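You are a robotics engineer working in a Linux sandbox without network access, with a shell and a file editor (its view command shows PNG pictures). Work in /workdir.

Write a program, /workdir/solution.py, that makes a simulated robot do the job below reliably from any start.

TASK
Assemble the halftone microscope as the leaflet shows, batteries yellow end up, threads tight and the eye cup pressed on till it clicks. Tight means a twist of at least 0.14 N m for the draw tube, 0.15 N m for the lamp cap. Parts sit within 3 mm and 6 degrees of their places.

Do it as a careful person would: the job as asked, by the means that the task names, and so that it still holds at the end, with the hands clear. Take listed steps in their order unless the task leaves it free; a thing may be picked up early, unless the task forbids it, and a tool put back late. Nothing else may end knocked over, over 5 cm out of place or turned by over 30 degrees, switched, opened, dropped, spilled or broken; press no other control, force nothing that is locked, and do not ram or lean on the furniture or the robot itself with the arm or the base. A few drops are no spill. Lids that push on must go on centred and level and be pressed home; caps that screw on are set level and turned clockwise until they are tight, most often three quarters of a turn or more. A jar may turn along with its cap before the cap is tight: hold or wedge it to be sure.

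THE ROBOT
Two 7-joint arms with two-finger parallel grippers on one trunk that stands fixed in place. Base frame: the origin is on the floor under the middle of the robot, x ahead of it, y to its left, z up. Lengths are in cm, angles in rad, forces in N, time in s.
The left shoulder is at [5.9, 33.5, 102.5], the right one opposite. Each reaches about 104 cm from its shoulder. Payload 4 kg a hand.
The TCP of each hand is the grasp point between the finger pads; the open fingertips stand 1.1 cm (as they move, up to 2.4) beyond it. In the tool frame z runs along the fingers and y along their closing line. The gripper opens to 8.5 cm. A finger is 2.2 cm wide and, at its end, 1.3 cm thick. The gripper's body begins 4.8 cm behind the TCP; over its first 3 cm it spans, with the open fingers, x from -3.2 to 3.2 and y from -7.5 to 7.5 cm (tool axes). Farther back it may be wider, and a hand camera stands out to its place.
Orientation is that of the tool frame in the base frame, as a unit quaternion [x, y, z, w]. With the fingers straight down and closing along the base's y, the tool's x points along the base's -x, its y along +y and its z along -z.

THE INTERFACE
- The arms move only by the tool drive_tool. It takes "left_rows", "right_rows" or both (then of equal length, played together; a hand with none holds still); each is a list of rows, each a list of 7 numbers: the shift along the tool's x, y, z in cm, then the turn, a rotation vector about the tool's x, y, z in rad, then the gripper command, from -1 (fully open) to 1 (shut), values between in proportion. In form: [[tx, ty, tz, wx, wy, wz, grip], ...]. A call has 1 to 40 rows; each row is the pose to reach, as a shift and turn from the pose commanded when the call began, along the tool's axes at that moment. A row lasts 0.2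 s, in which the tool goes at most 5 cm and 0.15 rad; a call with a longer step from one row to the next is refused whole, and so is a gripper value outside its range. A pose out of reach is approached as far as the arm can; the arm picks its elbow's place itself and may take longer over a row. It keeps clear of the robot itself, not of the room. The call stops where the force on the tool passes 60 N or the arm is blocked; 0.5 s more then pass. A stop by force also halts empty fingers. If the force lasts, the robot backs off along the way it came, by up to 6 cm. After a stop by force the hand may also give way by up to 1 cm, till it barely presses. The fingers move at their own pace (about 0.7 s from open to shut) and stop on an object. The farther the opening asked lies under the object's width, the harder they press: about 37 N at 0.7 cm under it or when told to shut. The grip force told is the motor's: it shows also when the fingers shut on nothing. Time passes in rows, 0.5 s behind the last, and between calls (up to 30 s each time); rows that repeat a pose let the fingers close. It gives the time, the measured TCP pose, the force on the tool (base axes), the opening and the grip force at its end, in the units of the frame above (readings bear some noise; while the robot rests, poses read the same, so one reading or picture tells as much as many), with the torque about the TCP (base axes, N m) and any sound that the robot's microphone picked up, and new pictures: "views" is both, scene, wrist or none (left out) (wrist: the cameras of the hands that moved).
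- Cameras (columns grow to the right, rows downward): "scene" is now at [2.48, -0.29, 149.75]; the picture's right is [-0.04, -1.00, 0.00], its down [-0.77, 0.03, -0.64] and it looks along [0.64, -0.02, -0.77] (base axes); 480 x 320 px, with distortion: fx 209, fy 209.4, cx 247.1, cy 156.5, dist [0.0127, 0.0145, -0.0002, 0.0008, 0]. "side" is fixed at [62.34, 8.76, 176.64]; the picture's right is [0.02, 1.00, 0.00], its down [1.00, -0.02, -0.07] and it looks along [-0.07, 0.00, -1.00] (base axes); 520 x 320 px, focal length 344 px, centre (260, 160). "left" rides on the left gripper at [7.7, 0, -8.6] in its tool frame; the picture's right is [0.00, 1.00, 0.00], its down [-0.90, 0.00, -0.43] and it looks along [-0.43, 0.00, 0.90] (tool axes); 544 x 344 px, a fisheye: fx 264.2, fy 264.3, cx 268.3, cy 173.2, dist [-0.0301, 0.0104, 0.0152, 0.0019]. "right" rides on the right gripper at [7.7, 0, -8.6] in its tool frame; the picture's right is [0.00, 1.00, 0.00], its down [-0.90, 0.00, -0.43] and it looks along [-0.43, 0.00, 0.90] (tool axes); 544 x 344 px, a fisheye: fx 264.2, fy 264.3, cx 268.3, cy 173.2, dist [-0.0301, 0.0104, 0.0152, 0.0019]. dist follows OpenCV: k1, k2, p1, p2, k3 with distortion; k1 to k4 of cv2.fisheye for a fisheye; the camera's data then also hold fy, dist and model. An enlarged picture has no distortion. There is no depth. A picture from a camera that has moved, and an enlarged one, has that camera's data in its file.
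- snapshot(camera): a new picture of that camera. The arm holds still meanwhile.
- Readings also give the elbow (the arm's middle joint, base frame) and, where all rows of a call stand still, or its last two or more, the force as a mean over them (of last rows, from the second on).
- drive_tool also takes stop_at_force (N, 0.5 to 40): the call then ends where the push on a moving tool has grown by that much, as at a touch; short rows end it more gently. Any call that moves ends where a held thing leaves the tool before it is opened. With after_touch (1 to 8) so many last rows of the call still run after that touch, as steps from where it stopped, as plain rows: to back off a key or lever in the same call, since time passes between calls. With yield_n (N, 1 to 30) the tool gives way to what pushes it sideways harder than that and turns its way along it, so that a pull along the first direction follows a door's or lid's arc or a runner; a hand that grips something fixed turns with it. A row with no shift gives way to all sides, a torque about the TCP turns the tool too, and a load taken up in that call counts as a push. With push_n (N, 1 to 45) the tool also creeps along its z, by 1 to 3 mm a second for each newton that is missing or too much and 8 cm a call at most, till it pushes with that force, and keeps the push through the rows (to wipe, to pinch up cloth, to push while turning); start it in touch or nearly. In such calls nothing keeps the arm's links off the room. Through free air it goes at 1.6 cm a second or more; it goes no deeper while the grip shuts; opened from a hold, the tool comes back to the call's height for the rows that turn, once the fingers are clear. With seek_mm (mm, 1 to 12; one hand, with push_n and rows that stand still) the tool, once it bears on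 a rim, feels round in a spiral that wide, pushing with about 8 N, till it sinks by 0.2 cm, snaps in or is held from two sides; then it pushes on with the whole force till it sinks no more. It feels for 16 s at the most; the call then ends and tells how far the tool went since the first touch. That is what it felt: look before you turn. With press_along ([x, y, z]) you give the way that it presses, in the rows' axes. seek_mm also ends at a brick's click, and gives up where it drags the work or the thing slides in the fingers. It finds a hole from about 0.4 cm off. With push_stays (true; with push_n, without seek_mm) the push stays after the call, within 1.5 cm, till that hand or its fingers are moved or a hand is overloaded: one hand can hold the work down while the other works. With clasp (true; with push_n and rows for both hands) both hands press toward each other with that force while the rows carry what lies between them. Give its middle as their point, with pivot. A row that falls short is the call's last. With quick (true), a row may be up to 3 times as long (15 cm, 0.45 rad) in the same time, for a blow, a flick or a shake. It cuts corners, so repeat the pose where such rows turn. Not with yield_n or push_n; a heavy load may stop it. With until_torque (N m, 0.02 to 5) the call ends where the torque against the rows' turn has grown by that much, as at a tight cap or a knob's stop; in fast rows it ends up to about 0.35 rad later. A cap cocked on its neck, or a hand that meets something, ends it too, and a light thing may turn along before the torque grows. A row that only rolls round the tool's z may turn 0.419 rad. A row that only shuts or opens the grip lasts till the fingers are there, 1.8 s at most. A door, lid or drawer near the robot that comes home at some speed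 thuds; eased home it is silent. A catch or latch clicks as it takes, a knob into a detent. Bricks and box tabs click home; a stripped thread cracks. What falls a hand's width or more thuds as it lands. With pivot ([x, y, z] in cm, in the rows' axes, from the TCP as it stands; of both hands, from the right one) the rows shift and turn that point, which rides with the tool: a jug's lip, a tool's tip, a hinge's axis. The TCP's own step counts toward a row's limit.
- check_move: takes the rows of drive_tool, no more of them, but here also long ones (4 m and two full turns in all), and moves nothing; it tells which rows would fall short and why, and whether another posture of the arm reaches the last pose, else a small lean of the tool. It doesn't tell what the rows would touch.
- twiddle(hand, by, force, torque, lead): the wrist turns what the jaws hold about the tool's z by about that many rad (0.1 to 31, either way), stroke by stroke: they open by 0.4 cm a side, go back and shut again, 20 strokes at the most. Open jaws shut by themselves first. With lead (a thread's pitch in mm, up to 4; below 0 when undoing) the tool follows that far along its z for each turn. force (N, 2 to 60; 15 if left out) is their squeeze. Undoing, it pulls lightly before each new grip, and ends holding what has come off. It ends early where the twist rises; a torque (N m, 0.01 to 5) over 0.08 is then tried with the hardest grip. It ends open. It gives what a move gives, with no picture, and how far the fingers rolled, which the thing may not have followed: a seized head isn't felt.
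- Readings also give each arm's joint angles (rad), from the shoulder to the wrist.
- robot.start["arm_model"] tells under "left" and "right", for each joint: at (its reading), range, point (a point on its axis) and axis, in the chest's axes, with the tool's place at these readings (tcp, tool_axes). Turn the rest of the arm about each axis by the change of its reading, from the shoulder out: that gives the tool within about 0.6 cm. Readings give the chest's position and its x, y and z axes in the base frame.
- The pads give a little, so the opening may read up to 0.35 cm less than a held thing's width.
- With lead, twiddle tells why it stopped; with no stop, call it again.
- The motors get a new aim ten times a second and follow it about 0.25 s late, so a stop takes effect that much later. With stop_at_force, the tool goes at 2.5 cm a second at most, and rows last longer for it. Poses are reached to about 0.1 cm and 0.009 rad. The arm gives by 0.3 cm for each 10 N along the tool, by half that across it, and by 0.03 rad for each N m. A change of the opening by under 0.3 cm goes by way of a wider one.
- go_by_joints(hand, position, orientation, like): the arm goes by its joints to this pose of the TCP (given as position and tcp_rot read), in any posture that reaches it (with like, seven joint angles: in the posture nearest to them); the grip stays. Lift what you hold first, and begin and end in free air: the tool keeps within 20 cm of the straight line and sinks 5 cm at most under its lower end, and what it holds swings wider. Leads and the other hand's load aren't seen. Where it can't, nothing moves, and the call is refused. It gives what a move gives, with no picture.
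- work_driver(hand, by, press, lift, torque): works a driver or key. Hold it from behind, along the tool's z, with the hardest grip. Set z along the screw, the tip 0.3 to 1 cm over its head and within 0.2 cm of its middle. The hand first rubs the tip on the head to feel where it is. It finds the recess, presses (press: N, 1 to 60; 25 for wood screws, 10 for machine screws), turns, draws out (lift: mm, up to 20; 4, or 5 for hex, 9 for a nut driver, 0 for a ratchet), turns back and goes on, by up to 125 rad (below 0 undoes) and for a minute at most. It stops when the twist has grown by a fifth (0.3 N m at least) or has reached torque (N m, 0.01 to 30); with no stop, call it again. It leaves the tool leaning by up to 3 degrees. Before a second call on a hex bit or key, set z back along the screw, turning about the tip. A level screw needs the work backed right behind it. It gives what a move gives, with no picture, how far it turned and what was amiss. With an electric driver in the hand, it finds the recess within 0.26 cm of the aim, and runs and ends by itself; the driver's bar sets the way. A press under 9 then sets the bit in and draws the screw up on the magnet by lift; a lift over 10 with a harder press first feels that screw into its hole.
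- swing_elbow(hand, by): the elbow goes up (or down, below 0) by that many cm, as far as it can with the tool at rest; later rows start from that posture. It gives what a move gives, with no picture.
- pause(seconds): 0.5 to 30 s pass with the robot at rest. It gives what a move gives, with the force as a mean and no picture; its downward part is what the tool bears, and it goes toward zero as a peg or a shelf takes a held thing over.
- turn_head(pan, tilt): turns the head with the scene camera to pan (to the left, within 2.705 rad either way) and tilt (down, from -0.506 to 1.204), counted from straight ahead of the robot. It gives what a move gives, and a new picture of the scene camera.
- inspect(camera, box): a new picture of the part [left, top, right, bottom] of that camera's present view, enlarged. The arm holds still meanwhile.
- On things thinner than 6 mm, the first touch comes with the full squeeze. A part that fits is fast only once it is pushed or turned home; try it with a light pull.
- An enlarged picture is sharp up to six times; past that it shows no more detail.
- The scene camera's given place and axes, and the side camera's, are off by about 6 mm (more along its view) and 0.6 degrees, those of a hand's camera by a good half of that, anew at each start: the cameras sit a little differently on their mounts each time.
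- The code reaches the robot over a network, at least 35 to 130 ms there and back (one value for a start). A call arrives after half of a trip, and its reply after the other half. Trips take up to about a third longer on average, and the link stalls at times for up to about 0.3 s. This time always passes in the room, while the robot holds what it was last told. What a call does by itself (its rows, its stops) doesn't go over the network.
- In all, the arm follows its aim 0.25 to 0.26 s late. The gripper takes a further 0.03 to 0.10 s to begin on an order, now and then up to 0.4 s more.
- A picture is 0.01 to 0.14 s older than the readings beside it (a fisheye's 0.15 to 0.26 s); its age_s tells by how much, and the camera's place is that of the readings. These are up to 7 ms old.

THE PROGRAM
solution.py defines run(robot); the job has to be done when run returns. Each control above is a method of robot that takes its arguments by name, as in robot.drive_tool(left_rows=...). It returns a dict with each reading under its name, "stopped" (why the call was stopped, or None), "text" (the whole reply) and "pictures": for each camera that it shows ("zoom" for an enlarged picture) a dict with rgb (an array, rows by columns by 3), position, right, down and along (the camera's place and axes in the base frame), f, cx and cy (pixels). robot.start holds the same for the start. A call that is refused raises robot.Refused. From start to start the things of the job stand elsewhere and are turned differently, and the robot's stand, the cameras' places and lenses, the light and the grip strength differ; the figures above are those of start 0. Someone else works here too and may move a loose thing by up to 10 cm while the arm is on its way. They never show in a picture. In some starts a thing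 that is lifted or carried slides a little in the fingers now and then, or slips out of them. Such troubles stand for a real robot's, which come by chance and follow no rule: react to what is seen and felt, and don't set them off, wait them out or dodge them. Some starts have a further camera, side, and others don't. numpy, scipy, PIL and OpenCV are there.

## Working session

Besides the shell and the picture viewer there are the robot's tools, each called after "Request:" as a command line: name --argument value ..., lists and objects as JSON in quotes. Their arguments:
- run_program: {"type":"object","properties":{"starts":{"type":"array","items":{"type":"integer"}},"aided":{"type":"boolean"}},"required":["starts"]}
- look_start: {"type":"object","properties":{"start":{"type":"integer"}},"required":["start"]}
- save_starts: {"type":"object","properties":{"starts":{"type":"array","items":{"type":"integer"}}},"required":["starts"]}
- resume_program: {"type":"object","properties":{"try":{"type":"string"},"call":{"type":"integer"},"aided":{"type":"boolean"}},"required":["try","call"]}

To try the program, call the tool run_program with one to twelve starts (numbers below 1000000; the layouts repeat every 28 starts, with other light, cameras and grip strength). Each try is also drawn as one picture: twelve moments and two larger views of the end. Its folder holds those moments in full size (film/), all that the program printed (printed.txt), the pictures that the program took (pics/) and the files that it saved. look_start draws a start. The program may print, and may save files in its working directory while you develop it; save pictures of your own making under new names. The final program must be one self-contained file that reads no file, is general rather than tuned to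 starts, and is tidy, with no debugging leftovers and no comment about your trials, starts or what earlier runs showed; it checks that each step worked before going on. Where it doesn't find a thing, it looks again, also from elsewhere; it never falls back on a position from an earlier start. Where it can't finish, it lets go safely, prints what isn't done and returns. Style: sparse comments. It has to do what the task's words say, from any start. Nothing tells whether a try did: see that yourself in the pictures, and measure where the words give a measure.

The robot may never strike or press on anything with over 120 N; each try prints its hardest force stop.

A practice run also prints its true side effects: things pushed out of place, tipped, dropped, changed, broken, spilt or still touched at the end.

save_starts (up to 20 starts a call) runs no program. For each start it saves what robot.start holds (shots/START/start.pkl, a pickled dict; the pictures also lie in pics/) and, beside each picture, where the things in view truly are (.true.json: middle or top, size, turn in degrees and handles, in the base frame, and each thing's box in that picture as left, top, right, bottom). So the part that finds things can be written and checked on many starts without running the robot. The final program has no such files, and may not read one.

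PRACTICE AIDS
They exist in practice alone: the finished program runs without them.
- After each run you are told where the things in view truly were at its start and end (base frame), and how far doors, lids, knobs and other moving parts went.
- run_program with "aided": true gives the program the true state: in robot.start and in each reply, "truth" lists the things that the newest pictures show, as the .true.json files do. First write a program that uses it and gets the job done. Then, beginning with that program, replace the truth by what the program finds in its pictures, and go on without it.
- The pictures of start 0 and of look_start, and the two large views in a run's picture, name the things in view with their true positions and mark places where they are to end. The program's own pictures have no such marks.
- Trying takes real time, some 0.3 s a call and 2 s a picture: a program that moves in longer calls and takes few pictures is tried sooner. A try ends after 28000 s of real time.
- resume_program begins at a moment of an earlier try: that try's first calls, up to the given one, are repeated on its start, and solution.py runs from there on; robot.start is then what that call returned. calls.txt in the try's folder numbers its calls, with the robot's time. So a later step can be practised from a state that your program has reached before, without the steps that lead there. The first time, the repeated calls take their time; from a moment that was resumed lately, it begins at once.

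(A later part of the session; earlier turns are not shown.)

Request:
run_program --starts '[0,1,2,4,6,7,10,12,16,19]' --aided true

```text
start 0: the program ran to its end; ended at 3019 s after 917 calls; force stops 0; side effects: none; picture: runs/026_start0/film.png
truly, at the start (base frame, cm): microscope stand middle [67.7, -23.3, 79.8], turned -13.0 degrees; objective lens middle [51.9, 13.3, 75.2], turned -78.0 degrees; spacer ring middle [52.7, 30.5, 75.2], turned 87.0 degrees; scale ring middle [60.7, 5.6, 75.6], turned -105.0 degrees; eyepiece middle [63.7, 11.4, 76.9], turned -24.0 degrees; lamp battery middle [77.2, 29.6, 76.5], turned -90.0 degrees; lamp battery middle [66.1, 33.2, 76.5], turned 65.0 degrees; draw tube middle [75.7, 7.2, 76.9], turned -18.0 degrees; eye cup middle [54.6, -8.7, 75.0], turned 135.0 degrees; lamp cap middle [62.7, -4.1, 75.0], turned -82.0 degrees; microscope parts board middle [63.2, 15.1, 75.5], turned -89.0 degrees
truly, at the end (base frame, cm): microscope stand middle [67.8, -23.3, 79.8], turned -13.0 degrees; objective lens middle [65.1, -22.7, 78.3], turned -50.0 degrees; spacer ring middle [65.1, -22.7, 79.7], turned -17.0 degrees; scale ring middle [65.0, -22.7, 81.1], turned -53.0 degrees; eyepiece middle [65.1, -22.7, 85.6], turned -43.0 degrees; lamp battery middle [71.9, -24.3, 78.3], turned -104.0 degrees; lamp battery middle [71.9, -24.2, 83.3], turned 8.0 degrees; draw tube middle [65.0, -22.7, 83.2], turned 149.0 degrees; eye cup middle [65.1, -22.7, 87.9], turned 118.0 degrees; lamp cap middle [71.9, -24.3, 85.8], turned 78.0 degrees
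truly, parts that move: plate cleaner flip lid turns from 0 (shut) to 140 (open) degrees: 125 at the start, 125 to 125 on the way, 125 at the end
  98 ## inject ('lay', 0, 3.0) objective lens
 247 ## prepared [56.16  9.21 76.03] [-0.99  0.14 -0.  ]
 261   found objective lens [56.    8.56 76.06] [-0.99  0.16  0.  ] err [ 0.   -0.04 -0.04] tilt 90/90
 332   found objective lens [55.96  9.22 76.05] [-0.94 -0.35  0.  ] err [-0.04  0.02 -0.05] tilt 90/90
 649 ## inject ('aim', 1, 0.3, 0.1) spacer ring
1123 ## inject ('cut', 3) draw tube
1123 ** draw tube: injected cut
1153   seat draw tube False 0.64 [-0.01  0.04  0.42] tilt 0.01 home err [-0.04 -0.02 -0.42] tilt 0/0
1944 ## inject ('drop', 6, 0.3, 0.0) first battery
1953 ** first battery: injected drop
2167   found first battery [48.31 -0.57 74.68] [0.46 0.89 0.01] err [ 0.01  0.03 -0.02] tilt 90/89
3019 end: loose 0, grip 36.7, 1 4 1 0.41 1 1 1 1 0.29, real 5657 s cpu 634

start 1: the program ran to its end; ended at 3096 s after 917 calls; force stops 0; side effects: none; picture: runs/026_start1/film.png
truly, at the start (base frame, cm): microscope stand middle [58.0, -15.2, 79.8], turned 92.0 degrees; objective lens middle [73.2, 9.8, 75.2], turned 168.0 degrees; spacer ring middle [53.4, 14.0, 75.6], turned 31.0 degrees; scale ring middle [78.1, 22.9, 74.7], turned -58.0 degrees; eyepiece middle [80.0, 16.6, 76.0], turned -9.0 degrees; lamp battery middle [63.0, 19.5, 77.4], turned -18.0 degrees; lamp battery middle [70.0, -8.9, 76.5], turned -137.0 degrees; draw tube middle [54.6, 6.0, 77.3], turned 26.0 degrees; eye cup middle [66.0, 37.2, 75.0], turned -52.0 degrees; lamp cap middle [76.8, 6.0, 75.0], turned -142.0 degrees; microscope parts board middle [62.2, 18.3, 75.5], turned -92.0 degrees
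truly, at the end (base frame, cm): microscope stand middle [58.0, -15.1, 79.8], turned 91.0 degrees; objective lens middle [58.0, -17.9, 78.3], turned 113.0 degrees; spacer ring middle [58.0, -17.9, 79.7], turned 39.0 degrees; scale ring middle [58.0, -17.9, 81.1], turned -34.0 degrees; eyepiece middle [58.0, -17.9, 85.6], turned -126.0 degrees; lamp battery middle [57.9, -10.9, 78.3], turned -60.0 degrees; lamp battery middle [57.8, -10.9, 83.3], turned -136.0 degrees; draw tube middle [58.0, -17.9, 83.2], turned -177.0 degrees; eye cup middle [58.0, -17.9, 87.9], turned 46.0 degrees; lamp cap middle [57.8, -10.9, 85.8], turned -13.0 degrees
 288 ## inject ('lay', 1, 1.5) spacer ring
 371 ## prepared [ 68.53 -26.9   75.12] [ 0.07  1.   -0.  ]
 380   found spacer ring [ 68.9  -26.83  75.07] [-0.07 -1.   -0.  ] err [ 0.1  -0.03 -0.13] tilt 90/90
 827 ## inject ('early', 3, 0.0) draw tube
 850   seat draw tube False 0.61 [-0.02  0.03  0.5 ] tilt 0.01 home err [ 0.08  0.02 -0.56] tilt 0/0
1135 identify [ 61.15 -14.51  76.74] 0.29 True
1414 ## inject ('flip', 5, 3.0) eye cup
1574   found eye cup [57.9   8.13 76.77] [-0.98  0.17  0.09] err [ 0.    0.03 -0.03] tilt 85/85
1574 ** eye cup: no grip on the eye cup is free
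1618   found eye cup [57.91  8.11 76.73] [-0.98  0.17  0.09] err [ 0.01  0.01 -0.07] tilt 85/85
2329 identify [ 61.5  -14.89  76.82] 0.18 True
2329 ** lamp cap: the lamp cap is not where it was
2370 ** lamp cap: the left hand did not get where it was sent
2566   seat lamp cap False 0.18 None None home err [-18.92 -16.93  10.74] tilt 0/0
3096 end: loose 0, grip 43.2, 1 1 1 0.37 1 1 3 1 0.26, real 5647 s cpu 679

start 2: the program ran to its end; ended at 2690 s after 821 calls; force stops 0; side effects: none; picture: runs/026_start2/film.png
truly, at the start (base frame, cm): microscope stand middle [57.7, -14.3, 79.8], turned 79.0 degrees; objective lens middle [68.0, -8.8, 74.7], turned 170.0 degrees; spacer ring middle [61.4, -3.5, 74.7], turned 123.0 degrees; scale ring middle [48.1, 30.4, 75.6], turned -58.0 degrees; eyepiece middle [55.4, 20.9, 76.9], turned 34.0 degrees; lamp battery middle [74.0, 24.9, 76.5], turned 105.0 degrees; lamp battery middle [52.1, 1.8, 77.4], turned -24.0 degrees; draw tube middle [69.5, 7.8, 76.8], turned 74.0 degrees; eye cup middle [67.6, -18.8, 75.0], turned -29.0 degrees; lamp cap middle [58.8, -26.0, 75.0], turned -44.0 degrees; microscope parts board middle [57.4, 15.0, 75.5], turned -93.0 degrees; leaflet middle [91.6, 10.2, 87.3], turned -83.0 degrees
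truly, at the end (base frame, cm): microscope stand middle [58.0, -14.2, 79.8], turned 81.0 degrees; objective lens middle [57.6, -17.0, 78.3], turned 165.0 degrees; spacer ring middle [57.6, -17.0, 79.7], turned 165.0 degrees; scale ring middle [57.6, -17.0, 81.1], turned -54.0 degrees; eyepiece middle [57.6, -17.0, 85.6], turned -2.0 degrees; lamp battery middle [58.6, -10.1, 83.3], turned 67.0 degrees; lamp battery middle [58.6, -10.1, 78.3], turned -21.0 degrees; draw tube middle [57.6, -17.0, 83.2], turned -174.0 degrees; eye cup middle [57.6, -17.0, 88.0], turned 79.0 degrees; lamp cap middle [58.7, -10.1, 85.8], turned -83.0 degrees
truly, parts that move: plate cleaner flip lid turns from 0 (shut) to 140 (open) degrees: 125 at the start, 125 to 125 on the way, 125 at the end
 243 ## inject ('lay', 2, 0.3) scale ring
 359 ## prepared [50.05 14.46 76.12] [0.96 0.29 0.  ]
 374   found scale ring [50.04 14.67 76.13] [-0.95 -0.3  -0.  ] err [ 0.04 -0.03  0.03] tilt 90/90
 633 ## inject ('aim', 3, 0.25, 0.0) draw tube
1294 ## inject ('early', 5, 0.0) eye cup
1726 ## inject ('flip', 8, 1.5) lamp cap
1886   found lamp cap [ 65.05 -31.48  75.48] [0.06 1.   0.  ] err [ 0.05  0.02 -0.02] tilt 90/90
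1966 ## prepared [ 64.51 -37.27  75.06] [ 0. -0. -1.]
1977   found lamp cap [ 64.47 -37.21  75.04] [-0.  0. -1.] err [-0.03  0.09  0.04] tilt 180/180
2147   found lamp cap [52.65  4.04 76.34] [-0.94 -0.33  0.  ] err [ 0.05  0.04 -0.06] tilt 90/90
2690 end: loose 0, grip 20.5, 1 1 1 0.27 1 1 1 0.20, real 5251 s cpu 567

start 4: the program ran to its end; ended at 2593 s after 820 calls; force stops 0; side effects: none; picture: runs/026_start4/film.png
truly, at the start (base frame, cm): microscope stand middle [60.2, -41.6, 79.8], turned 50.0 degrees; objective lens middle [48.8, -18.4, 74.7], turned -34.0 degrees; spacer ring middle [57.6, -22.9, 74.7], turned -80.0 degrees; scale ring middle [54.6, 6.8, 75.6], turned 89.0 degrees; eyepiece middle [62.7, -18.2, 76.0], turned -37.0 degrees; lamp battery middle [71.5, -6.4, 76.5], turned 51.0 degrees; lamp battery middle [71.0, -24.6, 76.5], turned -57.0 degrees; draw tube middle [76.8, -30.9, 76.4], turned -42.0 degrees; eye cup middle [47.6, 4.1, 75.6], turned 162.0 degrees; lamp cap middle [47.1, -13.3, 75.5], turned 162.0 degrees; microscope parts board middle [59.0, -1.0, 75.5], turned -90.0 degrees
truly, at the end (base frame, cm): microscope stand middle [60.5, -41.6, 79.8], turned 52.0 degrees; objective lens middle [58.7, -43.8, 78.3], turned -18.0 degrees; spacer ring middle [58.8, -43.8, 79.7], turned -67.0 degrees; scale ring middle [58.8, -43.8, 81.1], turned 10.0 degrees; eyepiece middle [58.8, -43.8, 85.6], turned -4.0 degrees; lamp battery middle [63.1, -38.3, 83.3], turned -168.0 degrees; lamp battery middle [63.1, -38.3, 78.3], turned -62.0 degrees; draw tube middle [58.8, -43.8, 83.2], turned 161.0 degrees; eye cup middle [58.8, -43.8, 87.9], turned 105.0 degrees; lamp cap middle [63.1, -38.3, 85.8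], turned -140.0 degrees
truly, parts that move: plate cleaner flip lid turns from 0 (shut) to 140 (open) degrees: 125 at the start, 125 to 125 on the way, 125 at the end
 328 ## inject ('flip', 3, 3.0) draw tube
 455   found draw tube [54.84 -8.22 76.95] [-0.99  0.14 -0.  ] err [ 0.04 -0.02 -0.05] tilt 90/90
 516 ## prepared [55.   -8.5  77.51] [ 0. -0. -1.]
 525   found draw tube [54.93 -8.5  77.25] [ 0.  0. -1.] err [-0.07 -0.1  -0.05] tilt 180/180
 626   found draw tube [ 53.04 -19.83  75.99] [-0.94 -0.34  0.  ] err [-0.06 -0.03 -0.01] tilt 90/90
1214 ## inject ('aim', 4, 0.3, 0.2) eyepiece
1717 ## inject ('drop', 7, 0.5, 0.5) second battery
1726 ** second battery: injected drop
2255 ## inject ('cut', 8) lamp cap
2255 ** lamp cap: injected cut
2283   seat lamp cap False 0.62 [-0.01 -0.02  0.42] tilt 0.01 home err [-0.02 -0.02 -0.45] tilt 0/0
2593 end: loose 0, grip 30.9, 1 1 1 0.35 5 1 1 1 0.27, real 5358 s cpu 607

start 6: the program ran to its end; ended at 2676 s after 863 calls; force stops 0; side effects: none; picture: runs/026_start6/film.png
truly, at the start (base frame, cm): microscope stand middle [63.0, -28.4, 79.8], turned -112.0 degrees; objective lens middle [49.9, 25.2, 74.7], turned -63.0 degrees; spacer ring middle [69.8, -10.8, 74.7], turned 13.0 degrees; scale ring middle [55.8, -4.2, 75.6], turned -63.0 degrees; eyepiece middle [74.4, 10.2, 76.0], turned 53.0 degrees; lamp battery middle [52.0, -14.1, 76.5], turned -105.0 degrees; lamp battery middle [71.9, 20.2, 76.5], turned 51.0 degrees; draw tube middle [59.1, 26.4, 76.4], turned -72.0 degrees; eye cup middle [63.1, -14.5, 75.0], turned 101.0 degrees; lamp cap middle [49.5, 16.6, 75.9], turned -80.0 degrees; microscope parts board middle [59.0, 9.0, 75.5], turned -90.0 degrees
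truly, at the end (base frame, cm): microscope stand middle [63.1, -28.4, 79.8], turned -112.0 degrees; objective lens middle [64.1, -25.7, 78.3], turned 74.0 degrees; spacer ring middle [64.1, -25.8, 79.7], turned -25.0 degrees; scale ring middle [64.1, -25.8, 81.1], turned -146.0 degrees; eyepiece middle [64.1, -25.7, 85.6], turned 22.0 degrees; lamp battery middle [61.6, -32.3, 83.3], turned -121.0 degrees; lamp battery middle [61.5, -32.3, 78.3], turned -10.0 degrees; draw tube middle [64.1, -25.8, 83.2], turned 58.0 degrees; eye cup middle [64.1, -25.7, 87.9], turned 90.0 degrees; lamp cap middle [61.5, -32.3, 85.8], turned -22.0 degrees
truly, parts that move: plate cleaner flip lid turns from 0 (shut) to 140 (open) degrees: 125 at the start, 125 to 125 on the way, 125 at the end
 265 ## inject ('drop', 0, 0.5, 0.7) objective lens
 271 ** objective lens: injected drop
 560 ## inject ('stand', 2, -3.0, 5.0) scale ring
 596 ** scale ring: the stand is not where it was
 889   seat scale ring False 0.16 None None home err [-7.32  4.99  6.45] tilt 0/0
1867 ## inject ('flip', 6, 4.5) first battery
1977 ** first battery: there is no place for the first battery
2369 ## inject ('aim', 8, 0.0, 0.25) lamp cap
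2676 end: loose 0, grip 29.6, 1 1 1 0.47 1 1 1 1 0.28, real 5525 s cpu 642

start 7: the program ran to its end; ended at 1243 s after 474 calls; force stops 0; side effects: none; picture: runs/026_start7/film.png
truly, at the start (base frame, cm): microscope stand middle [64.8, -13.1, 79.8], turned 69.0 degrees; objective lens middle [69.3, 36.1, 74.7], turned 41.0 degrees; spacer ring middle [74.5, 0.3, 74.7], turned -67.0 degrees; scale ring middle [55.3, 31.3, 74.7], turned 103.0 degrees; eyepiece middle [55.7, 14.0, 76.9], turned 45.0 degrees; lamp battery middle [51.4, -0.9, 77.4], turned 166.0 degrees; lamp battery middle [51.7, 19.7, 77.4], turned -107.0 degrees; draw tube middle [74.9, 25.9, 76.4], turned -56.0 degrees; eye cup middle [69.1, 18.1, 75.5], turned 116.0 degrees; lamp cap middle [48.4, -15.8, 75.0], turned -141.0 degrees; microscope parts board middle [57.2, 13.2, 75.5], turned -87.0 degrees
truly, at the end (base frame, cm): microscope stand middle [64.8, -13.1, 79.8], turned 69.0 degrees; objective lens middle [63.8, -15.6, 81.9], turned -76.0 degrees; spacer ring middle [74.5, 0.3, 74.7], turned -67.0 degrees; scale ring middle [55.3, 31.3, 74.7], turned 103.0 degrees; eyepiece middle [55.7, 14.0, 76.9], turned 45.0 degrees; lamp battery middle [51.4, -0.9, 77.4], turned 166.0 degrees; lamp battery middle [51.7, 19.7, 77.4], turned -107.0 degrees; draw tube middle [74.9, 25.9, 76.4], turned -56.0 degrees; eye cup middle [69.1, 18.1, 75.5], turned 116.0 degrees; lamp cap middle [48.4, -15.8, 75.0], turned -141.0 degrees
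truly, parts that move: plate cleaner flip lid turns from 0 (shut) to 140 (open) degrees: 125 at the start, 125 to 125 on the way, 125 at the end
 280 ## inject ('early', 0, 0.6) objective lens
 292   seat objective lens False 0.50 None None home err [ 0.02 -0.04 -3.59] tilt 52/0
 306 identify [ 64.41 -15.67  82.38] 0.20 True
 306 ** objective lens: the left hand cannot get a good look
 320   seat objective lens False 0.51 [-0.05  0.11  4.03] tilt 0.72 home err [ 0.01 -0.05 -3.59] tilt 52/0
 332 ** objective lens: the objective lens has been moved
 455   seat objective lens False 0.49 None None home err [ 0.01 -0.05 -3.58] tilt 52/0
 455 ** objective lens: the left hand cannot get a good look
 470   seat objective lens False 0.48 None None home err [ 0.02 -0.04 -3.58] tilt 52/0
 470 ** objective lens: the left hand cannot get a good look
 681   seat objective lens False 0.50 [-0.05  0.1   3.94] tilt 0.71 home err [ 0.02 -0.04 -3.58] tilt 52/0
 698 ** objective lens: the objective lens has been moved
 714   seat objective lens False 0.51 [-0.05  0.1   3.94] tilt 0.71 home err [ 0.02 -0.05 -3.58] tilt 52/0
 737 ** objective lens: the objective lens has been moved
 944   seat objective lens False 0.52 [-0.05  0.09  3.94] tilt 0.71 home err [ 0.03 -0.05 -3.58] tilt 52/0
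 967 ** objective lens: the objective lens has been moved
 983   seat objective lens False 0.51 [-0.04  0.11  4.05] tilt 0.72 home err [ 0.01 -0.05 -3.58] tilt 52/0
1007 ** objective lens: the objective lens has been moved
1213   seat objective lens False 0.52 [-0.02  0.01  3.78] tilt 0.78 home err [ 0.02 -0.05 -3.58] tilt 52/0
1237 ** objective lens: the objective lens has been moved
1237 ** Not done: objective lens, spacer ring, scale ring, draw tube, eyepiece, eye cup, first battery, second battery, lamp cap
1243 end: loose 9, grip 30.9, , real 3527 s cpu 523

start 10: the program did not end by itself; ended at 474 s after 281 calls; force stops 0; side effects: none; picture: runs/026_start10/film.png
truly, at the start (base frame, cm): microscope stand middle [68.5, -21.6, 79.8], turned 58.0 degrees; objective lens middle [65.7, -7.8, 74.7], turned -56.0 degrees; spacer ring middle [53.6, -8.2, 74.7], turned 63.0 degrees; scale ring middle [57.4, 5.1, 75.6], turned 21.0 degrees; eyepiece middle [72.3, 15.8, 76.0], turned -45.0 degrees; lamp battery middle [55.0, -13.8, 76.5], turned 135.0 degrees; lamp battery middle [77.3, -5.4, 76.5], turned 40.0 degrees; draw tube middle [80.0, 1.2, 76.4], turned -139.0 degrees; eye cup middle [70.0, 28.4, 75.5], turned -173.0 degrees; lamp cap middle [56.3, -0.7, 75.9], turned -166.0 degrees; microscope parts board middle [60.4, 12.5, 75.5], turned -87.0 degrees
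truly, at the end (base frame, cm): microscope stand middle [68.5, -21.6, 79.8], turned 58.0 degrees; objective lens middle [67.0, -24.0, 78.3], turned -37.0 degrees; spacer ring middle [67.0, -24.0, 79.7], turned 18.0 degrees; scale ring middle [57.4, 5.1, 75.6], turned 21.0 degrees; eyepiece middle [72.3, 15.8, 76.0], turned -45.0 degrees; lamp battery middle [55.0, -13.8, 76.5], turned 135.0 degrees; lamp battery middle [77.3, -5.4, 76.5], turned 40.0 degrees; draw tube middle [80.0, 1.2, 76.4], turned -139.0 degrees; eye cup middle [70.0, 28.4, 75.5], turned -173.0 degrees; lamp cap middle [56.3, -0.7, 75.9], turned -166.0 degrees; microscope parts board middle [60.4, 12.5, 75.5], turned -87.0 degrees; plate cleaner cap middle [112.0, -20.0, 97.1], turned -75.0 degrees; plate cleaner bottle middle [112.0, -20.0, 85.8], turned -75.0 degrees
truly, parts that move: plate cleaner flip lid turns from 0 (shut) to 140 (open) degrees: 125 at the start, 125 to 125 on the way, 125 at the end
 152 ** objective lens: the fingers missed the objective lens
 162 identify [65.75 -7.79 74.72] 0.00 True
 162 ** objective lens: the objective lens is not where it was
 288   seat objective lens False 0.22 None None home err [ -4.77 -12.38   3.62] tilt 0/0
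 379 ## inject ('drop', 1, 1.0, 0.0) spacer ring
 385 ** spacer ring: injected drop

start 12: the program ran to its end; ended at 3079 s after 1010 calls; force stops 0; side effects: none; picture: runs/026_start12/film.png
truly, at the start (base frame, cm): microscope stand middle [60.8, -36.9, 79.8], turned -9.0 degrees; objective lens middle [57.0, 13.7, 75.6], turned -24.0 degrees; spacer ring middle [53.8, 20.9, 74.7], turned 121.0 degrees; scale ring middle [61.1, -10.9, 75.6], turned -23.0 degrees; eyepiece middle [75.9, 5.8, 76.0], turned -180.0 degrees; lamp battery middle [61.2, -15.9, 76.5], turned 89.0 degrees; lamp battery middle [63.6, 18.2, 77.4], turned 118.0 degrees; draw tube middle [78.9, 18.4, 76.4], turned 20.0 degrees; eye cup middle [62.7, -26.5, 75.0], turned -115.0 degrees; lamp cap middle [70.7, -27.1, 75.0], turned -95.0 degrees; microscope parts board middle [63.7, 3.6, 75.5], turned -89.0 degrees
truly, at the end (base frame, cm): microscope stand middle [60.8, -36.9, 79.8], turned -9.0 degrees; objective lens middle [58.1, -36.4, 78.3], turned -70.0 degrees; spacer ring middle [58.1, -36.4, 79.7], turned 55.0 degrees; scale ring middle [58.1, -36.4, 81.1], turned -15.0 degrees; eyepiece middle [58.1, -36.4, 85.6], turned 150.0 degrees; lamp battery middle [61.2, -15.9, 76.5], turned 89.0 degrees; lamp battery middle [63.6, 18.2, 77.4], turned 118.0 degrees; draw tube middle [58.1, -36.4, 83.2], turned 143.0 degrees; eye cup middle [83.2, -16.3, 75.9], turned -145.0 degrees; lamp cap middle [70.7, -27.1, 75.0], turned -95.0 degrees
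truly, parts that move: plate cleaner flip lid turns from 0 (shut) to 140 (open) degrees: 125 at the start, 125 to 125 on the way, 125 at the end
 221 ## inject ('aim', 0, 0.8, 0.0) objective lens
 251 ** objective lens: the objective lens does not go in
 282   seat objective lens False 0.21 None None home err [-4.76 13.13  3.54] tilt 0/0
 487 ** spacer ring: the spacer ring does not go in
 518   seat spacer ring False 0.36 None None home err [-4.66 13.04  4.94] tilt 0/0
 550 ** spacer ring: the right hand was stopped: stopped in row 9 (right hand): the held thing left the tool; the commanded pose is now the measured one
 664   seat spacer ring False 0.37 None None home err [-3.56  7.23  4.94] tilt 180/0
1792 ## inject ('drop', 5, 0.9, 0.4) eye cup
1803 ** eye cup: injected drop
2008   found eye cup [ 83.25 -16.31  75.82] [ 0.21 -0.97  0.08] err [ 0.05 -0.01 -0.08] tilt 85/85
2008 ** eye cup: no grip on the eye cup is free
2231   found eye cup [ 83.25 -16.31  75.82] [ 0.21 -0.97  0.08] err [ 0.05 -0.01 -0.08] tilt 85/85
2231 ** eye cup: no grip on the eye cup is free
2271   found eye cup [ 83.25 -16.31  75.83] [ 0.21 -0.97  0.08] err [ 0.05 -0.01 -0.07] tilt 85/85
2271 ** eye cup: no grip on the eye cup is free
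2506   found eye cup [ 83.25 -16.31  75.84] [ 0.21 -0.97  0.08] err [ 0.05 -0.01 -0.06] tilt 85/85
2506 ** eye cup: no grip on the eye cup is free
2547   found eye cup [ 83.28 -16.32  75.78] [ 0.21 -0.97  0.08] err [ 0.08 -0.02 -0.12] tilt 85/85
2547 ** eye cup: no grip on the eye cup is free
2763   found eye cup [ 83.23 -16.31  75.83] [ 0.21 -0.97  0.08] err [ 0.03 -0.01 -0.07] tilt 85/85
2763 ** eye cup: no grip on the eye cup is free
2803   found eye cup [ 83.23 -16.31  75.84] [ 0.21 -0.97  0.08] err [ 0.03 -0.01 -0.06] tilt 85/85
2803 ** eye cup: no grip on the eye cup is free
3006   found eye cup [ 83.26 -16.32  75.81] [ 0.21 -0.97  0.08] err [ 0.06 -0.02 -0.09] tilt 85/85
3006 ** eye cup: no grip on the eye cup is free
3046   found eye cup [ 83.25 -16.3   75.83] [ 0.21 -0.97  0.08] err [ 0.05 -0.   -0.07] tilt 85/85
3046 ** eye cup: no grip on the eye cup is free
3046 ** Not done: eye cup, first battery, second battery, lamp cap
3078 end: loose 4, grip 33.2, 6 1 6 1 1 0.35 1, real 6175 s cpu 1061

start 16: the program ran to its end; ended at 2955 s after 1044 calls; force stops 0; side effects: none; picture: runs/026_start16/film.png
truly, at the start (base frame, cm): microscope stand middle [63.1, -34.7, 79.8], turned -93.0 degrees; objective lens middle [56.4, 15.5, 74.7], turned 74.0 degrees; spacer ring middle [53.8, -39.7, 74.7], turned 3.0 degrees; scale ring middle [47.8, -23.8, 74.7], turned -13.0 degrees; eyepiece middle [60.8, -14.9, 76.9], turned 166.0 degrees; lamp battery middle [55.8, -18.1, 76.5], turned 112.0 degrees; lamp battery middle [59.2, -7.1, 77.4], turned 17.0 degrees; draw tube middle [69.3, 15.4, 76.8], turned 159.0 degrees; eye cup middle [69.6, -17.6, 75.4], turned -147.0 degrees; lamp cap middle [50.6, -14.1, 75.9], turned -93.0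 degrees; microscope parts board middle [59.0, -1.0, 75.5], turned -90.0 degrees
truly, at the end (base frame, cm): microscope stand middle [63.1, -34.8, 79.8], turned -94.0 degrees; objective lens middle [63.3, -32.0, 78.3], turned 134.0 degrees; spacer ring middle [63.3, -32.0, 79.7], turned -4.0 degrees; scale ring middle [63.3, -32.0, 81.1], turned -38.0 degrees; eyepiece middle [63.3, -32.0, 85.6], turned 144.0 degrees; lamp battery middle [62.8, -39.0, 83.3], turned 169.0 degrees; lamp battery middle [62.8, -39.0, 78.3], turned -16.0 degrees; draw tube middle [63.3, -32.0, 83.2], turned -61.0 degrees; eye cup middle [63.3, -32.0, 87.9], turned -130.0 degrees; lamp cap middle [62.8, -39.0, 85.8], turned -75.0 degrees
truly, parts that move: plate cleaner flip lid turns from 0 (shut) to 140 (open) degrees: 125 at the start, 125 to 125 on the way, 125 at the end
 344 ## inject ('drop', 2, 0.2, 0.8) scale ring
 344 ** scale ring: the right hand has no free way
 752 ## inject ('drop', 4, 0.95, 0.0) eyepiece
 763 ** eyepiece: injected drop
 972 identify [ 64.67 -44.    77.32] 0.14 False
 972 ** eyepiece: the eyepiece is not where it was
1189   seat eyepiece False 0.60 [-0.38  0.93  2.  ] tilt 0.00 home err [ 0.4  -0.92 -2.01] tilt 0/0
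1513 ## inject ('stand', 6, 4.0, -4.0) first battery
1555 ** first battery: the stand is not where it was
1823   seat first battery False 0.37 None None home err [ -1.3  -14.5    1.69] tilt 0/0
2165 ## inject ('drop', 8, 0.3, 0.7) lamp cap
2176 ** lamp cap: injected drop
2386   found lamp cap [ 62.43 -23.79  74.94] [ 0. -0. -1.] err [-0.07  0.01 -0.06] tilt 180/180
2491   found lamp cap [ 53.45 -21.39  75.32] [-0.94 -0.33 -0.02] err [ 0.05  0.01 -0.18] tilt 90/91
2955 end: loose 0, grip 43.0, 1 1 1 0.29 1 1 1 1 0.28, real 6019 s cpu 821

start 19: the program ran to its end; ended at 3011 s after 967 calls; force stops 0; side effects: none; picture: runs/026_start19/film.png
truly, at the start (base frame, cm): microscope stand middle [66.6, -27.6, 79.8], turned 152.0 degrees; objective lens middle [62.2, 26.7, 75.6], turned 136.0 degrees; spacer ring middle [67.9, 12.2, 75.6], turned 131.0 degrees; scale ring middle [75.2, -10.7, 74.7], turned -75.0 degrees; eyepiece middle [56.6, 8.9, 76.0], turned 82.0 degrees; lamp battery middle [60.2, 0.3, 76.5], turned -65.0 degrees; lamp battery middle [65.9, 1.8, 77.4], turned -151.0 degrees; draw tube middle [70.4, 20.4, 77.3], turned -151.0 degrees; eye cup middle [62.4, -14.1, 75.0], turned 26.0 degrees; lamp cap middle [84.7, 29.6, 75.0], turned -161.0 degrees; microscope parts board middle [69.0, 15.6, 75.5], turned -93.0 degrees
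truly, at the end (base frame, cm): microscope stand middle [66.7, -27.6, 79.8], turned 152.0 degrees; objective lens middle [69.1, -29.0, 78.3], turned -163.0 degrees; spacer ring middle [69.1, -28.9, 79.7], turned -179.0 degrees; scale ring middle [69.1, -29.0, 81.1], turned 60.0 degrees; eyepiece middle [69.2, -28.9, 85.6], turned 47.0 degrees; lamp battery middle [63.0, -25.6, 83.3], turned -117.0 degrees; lamp battery middle [62.9, -25.6, 78.3], turned -178.0 degrees; draw tube middle [69.1, -28.9, 83.2], turned -26.0 degrees; eye cup middle [69.2, -28.9, 87.9], turned 60.0 degrees; lamp cap middle [63.0, -25.6, 85.8], turned 39.0 degrees
 525 ** scale ring: the scale ring has left the fingers
 642   seat scale ring False 0.17 None None home err [  3.84 -21.27   6.35] tilt 0/0
 768 ## inject ('lay', 3, 0.0) draw tube
 921 ## prepared [ 59.16 -18.99  76.06] [ 0.55  0.84 -0.  ]
 946   found draw tube [ 58.91 -18.74  75.99] [ 0.55  0.84 -0.  ] err [ 0.01 -0.04 -0.11] tilt 90/90
1483 ## inject ('early', 4, 0.5) eyepiece
1504   seat eyepiece False 0.67 [-0.72  0.34  1.21] tilt 0.60 home err [ 0.77 -0.32 -1.25] tilt 35/0
1598 ## inject ('lay', 5, 1.5) eye cup
1800 ## prepared [ 66.99 -14.22  75.97] [ 0.07  1.   -0.  ]
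1825   found eye cup [ 67.26 -14.34  75.88] [0.07 0.99 0.08] err [ 0.06 -0.04 -0.02] tilt 85/85
2303 ## inject ('early', 7, 0.3) second battery
2324   seat second battery False 0.49 None None home err [-0.01 -0.02 -0.05] tilt 0/0
2359 identify [ 63.27 -25.63  88.2 ] 0.13 True
2359 ** second battery: the second battery is not where it was
3011 end: loose 0, grip 33.7, 1 1 1 0.38 1 1 1 0.27, real 6012 s cpu 797
```

```bash
cd /workdir; ls -la runs/026_start10; tail -3 runs/026_start10/printed.txt | cut -c1-200; tail -4 runs/026_start10/calls.txt | cut -c1-200; dmesg 2>/dev/null | tail -3; echo; grep -n -A28 "inject ('aim', 0" runs/026_start12/log.txt | cut -c1-200
```

```text
total 1692
drwxr-xr-x  4 agent agent    4096 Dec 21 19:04 .
drwxr-xr-x 75 agent agent    4096 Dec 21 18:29 ..
-rw-r--r--  1 agent agent    6051 Jan  1  1970 calls.txt
drwxr-xr-x  2 agent agent    4096 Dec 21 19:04 film
-rw-r--r--  1 agent agent 1533919 Jan  1  1970 film.png
-rw-r--r--  1 agent agent   35213 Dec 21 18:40 fit_001_identify.jpg
-rw-r--r--  1 agent agent   35770 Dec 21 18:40 fit_002_identify.jpg
drwxr-xr-x  2 agent agent    4096 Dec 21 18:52 pics
-rw-r--r--  1 agent agent     342 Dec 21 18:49 printed.txt
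-rw-r--r--  1 agent agent   91949 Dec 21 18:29 solution.py
 288   seat objective lens False 0.22 None None home err [ -4.77 -12.38   3.62] tilt 0/0
 379 ## inject ('drop', 1, 1.0, 0.0) spacer ring
 385 ** spacer ring: injected drop
278 471.0 s inspect
279 473.6 s drive_tool
280 474.4 s drive_tool
281 474.4 s inspect

8: 221 ## inject ('aim', 0, 0.8, 0.0) objective lens
9- 225    touch [ 0.81  0.01 -0.02] F [0.1, 0.8, 0.0]
10- 251    pressed 6 [ 1.01  0.03 -0.03] F [-0.6, 0.2, 11.2]
11- 251 ** objective lens: the objective lens does not go in
12- 264   hold objective lens [-0. -0.  0.] tip 0.00 met 0.81 err [-0.   -0.06 -0.07] tilt 0/0
13- 271   landed True [ 62.8  -49.61  74.63] [ 0. -0.  1.] off [ 0.05 -0.11 -0.01]
14- 282   seat objective lens False 0.21 None None home err [-4.76 13.13  3.54] tilt 0/0
15- 296 objective lens at [ 62.74 -49.61  74.64] err [-0.06 -0.01 -0.06] tilt 0/0
16- 310   took right slant 0.00 off [ 0.02  0.   -0.01] w 2.38/2.40 32.8 [-0.508, 1.004, -0.449, 1.258]
17- 319   hold objective lens [-0.   -0.   -0.01] tip 0.00 met 0.78 err [ 0.02  0.03 -0.05] tilt 0/0
18- 329    touch [ 0.01  0.02 -0.62] F [0.6, 0.0, 0.3]
19- 333    pressed 1 [ 0.03  0.04 -0.63] F [-1.9, 0.3, 8.2]
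20- 343   seat objective lens True 0.76 [ 0.03 -0.01 -0.06] tilt 0.00 home err [-0.07 -0.07 -0.06] tilt 0/0
21- 359 spacer ring at [53.8  20.9  74.64] err [ 0.   -0.   -0.06] tilt 0/0
22- 392   took left slant 0.00 off [ 0.05 -0.   -0.06] w 2.42/2.40 33.0 [0.115, 0.798, -0.206, 1.672]
23- 402   hold spacer ring [-0.   -0.   -0.01] tip 0.00 met 0.69 err [-0.01 -0.02 -0.07] tilt 0/0
24- 410   landed True [59.23  5.   75.53] [ 0. -0.  1.] off [-0.01 -0.   -0.02]
25- 429 spacer ring at [59.29  4.97 75.54] err [-0.01 -0.03 -0.06] tilt 0/0
26- 443   took right slant 0.00 off [ 0.08  0.   -0.04] w 2.42/2.40 33.1 [0.436, 1.138, -0.503, 0.918]
27- 453   hold spacer ring [-0.   -0.   -0.32] tip 0.00 met 0.72 err [-0.   -0.03 -0.02] tilt 0/0
28- 461    touch [-0.03  0.02 -0.31] F [0.3, 0.2, 0.5]
29- 487    pressed 6 [ 0.04  0.03 -0.27] F [-2.2, -0.2, 9.5]
30- 487 ** spacer ring: the spacer ring does not go in
31- 499   hold spacer ring [-0. -0.  0.] tip 0.00 met 0.76 err [-0.05 -0.   -0.08] tilt 0/0
32- 507   landed True [ 62.73 -49.5   74.65] [ 0. -0.  1.] off [-0.02 -0.01  0.01]
33- 518   seat spacer ring False 0.36 None None home err [-4.66 13.04  4.94] tilt 0/0
34- 532 spacer ring at [ 62.75 -49.54  74.64] err [ 0.05 -0.04 -0.06] tilt 0/0
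35- 546   took right slant 0.00 off [-0.13  0.   -0.1 ] w 2.39/2.40 32.5 [-0.508, 1.0, -0.452, 1.276]
36- 550    ! right drive_tool ['stopped in row 9 (right hand): the held thing left the tool; the commanded pose is now the measured one'] 
```

```bash
cd /workdir; grep -B4 -A3 "did not get where" runs/026_start1/log.txt | cut -c1-330; grep " parts " runs/026_start1/log.txt | cut -c1-250; echo; grep -A10 "inject ('flip', 6" runs/026_start6/log.txt | cut -c1-200; echo; grep -h "pressed [2-9]" -B3 runs/026_start{1,0,4}/log.txt | cut -c1-200
```

```text
2329 ** lamp cap: the lamp cap is not where it was
2366    ! left drive_tool ['left hand out of reach, approached as far as the arm can: row 5 (row 5: joint 1 at its end (1 is at the shoulder); short by 1.0 cm and 0.017 rad)'] [3.065, -0.909, 1.571, 1.152, 1.045, 1.773, 2.093]
2370    ! left drive_tool ['left hand out of reach, approached as far as the arm can: row 1 (row 1: joint 1 at its end (1 is at the shoulder); short by 2.2 cm and 0.035 rad)'] [3.06, -0.913, 1.573, 1.148, 1.054, 1.761, 2.093]
2370    move left at [ 54.47   6.24 106.33] goal [ 65.3    4.92 104.96] turn [-0.03 -0.19 -0.08] [3.06, -0.913, 1.573, 1.148, 1.054, 1.761, 2.093] [39.1, 34.69, 128.8]
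2370 ** lamp cap: the left hand did not get where it was sent
2473 map 16 stand [ 57.99 -15.13  73.94] board [62.2  18.38 73.94] leaflet [102.23  20.62  84.13]
2522 stand [ 58.   -15.13  73.94] err [ 0.    0.07 -0.06] tilt 0/0 [ 0.15  0.33 -0.25]
2522 parts lamp (77,6 0.54)
  92 parts objec(73,10 0.47) space(53,14 0.74) scale(78,23 0.62) draw (55,6 0.68) eyepi(61,-15 0.44) eye c(66,37 0.83) first(63,19 0.40) secon(70,-9 0.49) lamp (77,6 0.52)
2522 parts lamp (77,6 0.54)

1867 ## inject ('flip', 6, 4.5) first battery
1919 first battery at [71.9  20.19 76.55] err [ 0.   -0.01  0.05] tilt 0/0
1974   took right slant 0.60 off [ 0.21  0.   -0.06] w 1.43/1.44 29.5 [0.717, 1.246, -0.332, 0.721]
1977 ** first battery: there is no place for the first battery
2015   hold first battery [ 0.02 -0.    0.03] tip 0.00 met 0.74 err [-0.04 -0.04  0.09] tilt 0/0
2026   landed True [54.82  8.44 77.46] [-0. -0.  1.] off [-0.18 -0.06  0.05]
2042 first battery at [54.87  8.41 77.45] err [0.07 0.01 0.05] tilt 0/0
2063   took right slant 0.00 off [-0.14 -0.    0.04] w 1.39/1.44 29.1 [0.508, 1.059, -0.496, 0.99]
2079   hold first battery [ 0. -0.  0.] tip 0.00 met 0.76 err [ 0.   -0.    0.02] tilt 1/0
2100    touch [ 0.06  0.01 -0.19] F [0.1, 0.2, 0.3]
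2106    pressed 1 [ 0.04 -0.01 -3.58] F [-3.1, 0.8, 0.1]

2036   stand True [-0.08  0.03 -0.  ] err [ 0.06  0.03 -0.06] tilt 0/0
2051   hold first battery [-0.    0.    0.02] tip 0.00 met 0.55 err [ 0.1  -0.01 -0.09] tilt 0/0
2074    touch [-0.01  0.17 -0.06] F [0.1, 0.1, 0.8]
2094    pressed 3 [ 0.01  0.04 -3.44] F [-2.0, -2.6, 6.8]
--
 628   hold spacer ring [-0. -0. -0.] tip 0.00 met 0.72 err [0.03 0.04 0.  ] tilt 0/0
 649 ## inject ('aim', 1, 0.3, 0.1) spacer ring
 658    touch [0.28 0.08 0.01] F [0.8, -0.5, 0.9]
 682    pressed 4 [ 0.02  0.03 -0.6 ] F [-6.9, -0.9, 4.2]
--
1189   hold eyepiece [ 0.   -0.    0.04] tip 0.00 met 0.72 err [ 0.05 -0.04 -0.13] tilt 0/0
1214 ## inject ('aim', 4, 0.3, 0.2) eyepiece
1222    touch [0.34 0.16 0.01] F [0.4, -0.4, 0.7]
1252    pressed 5 [ 0.28 -0.06 -1.99] F [-1.3, -2.4, 8.1]
```

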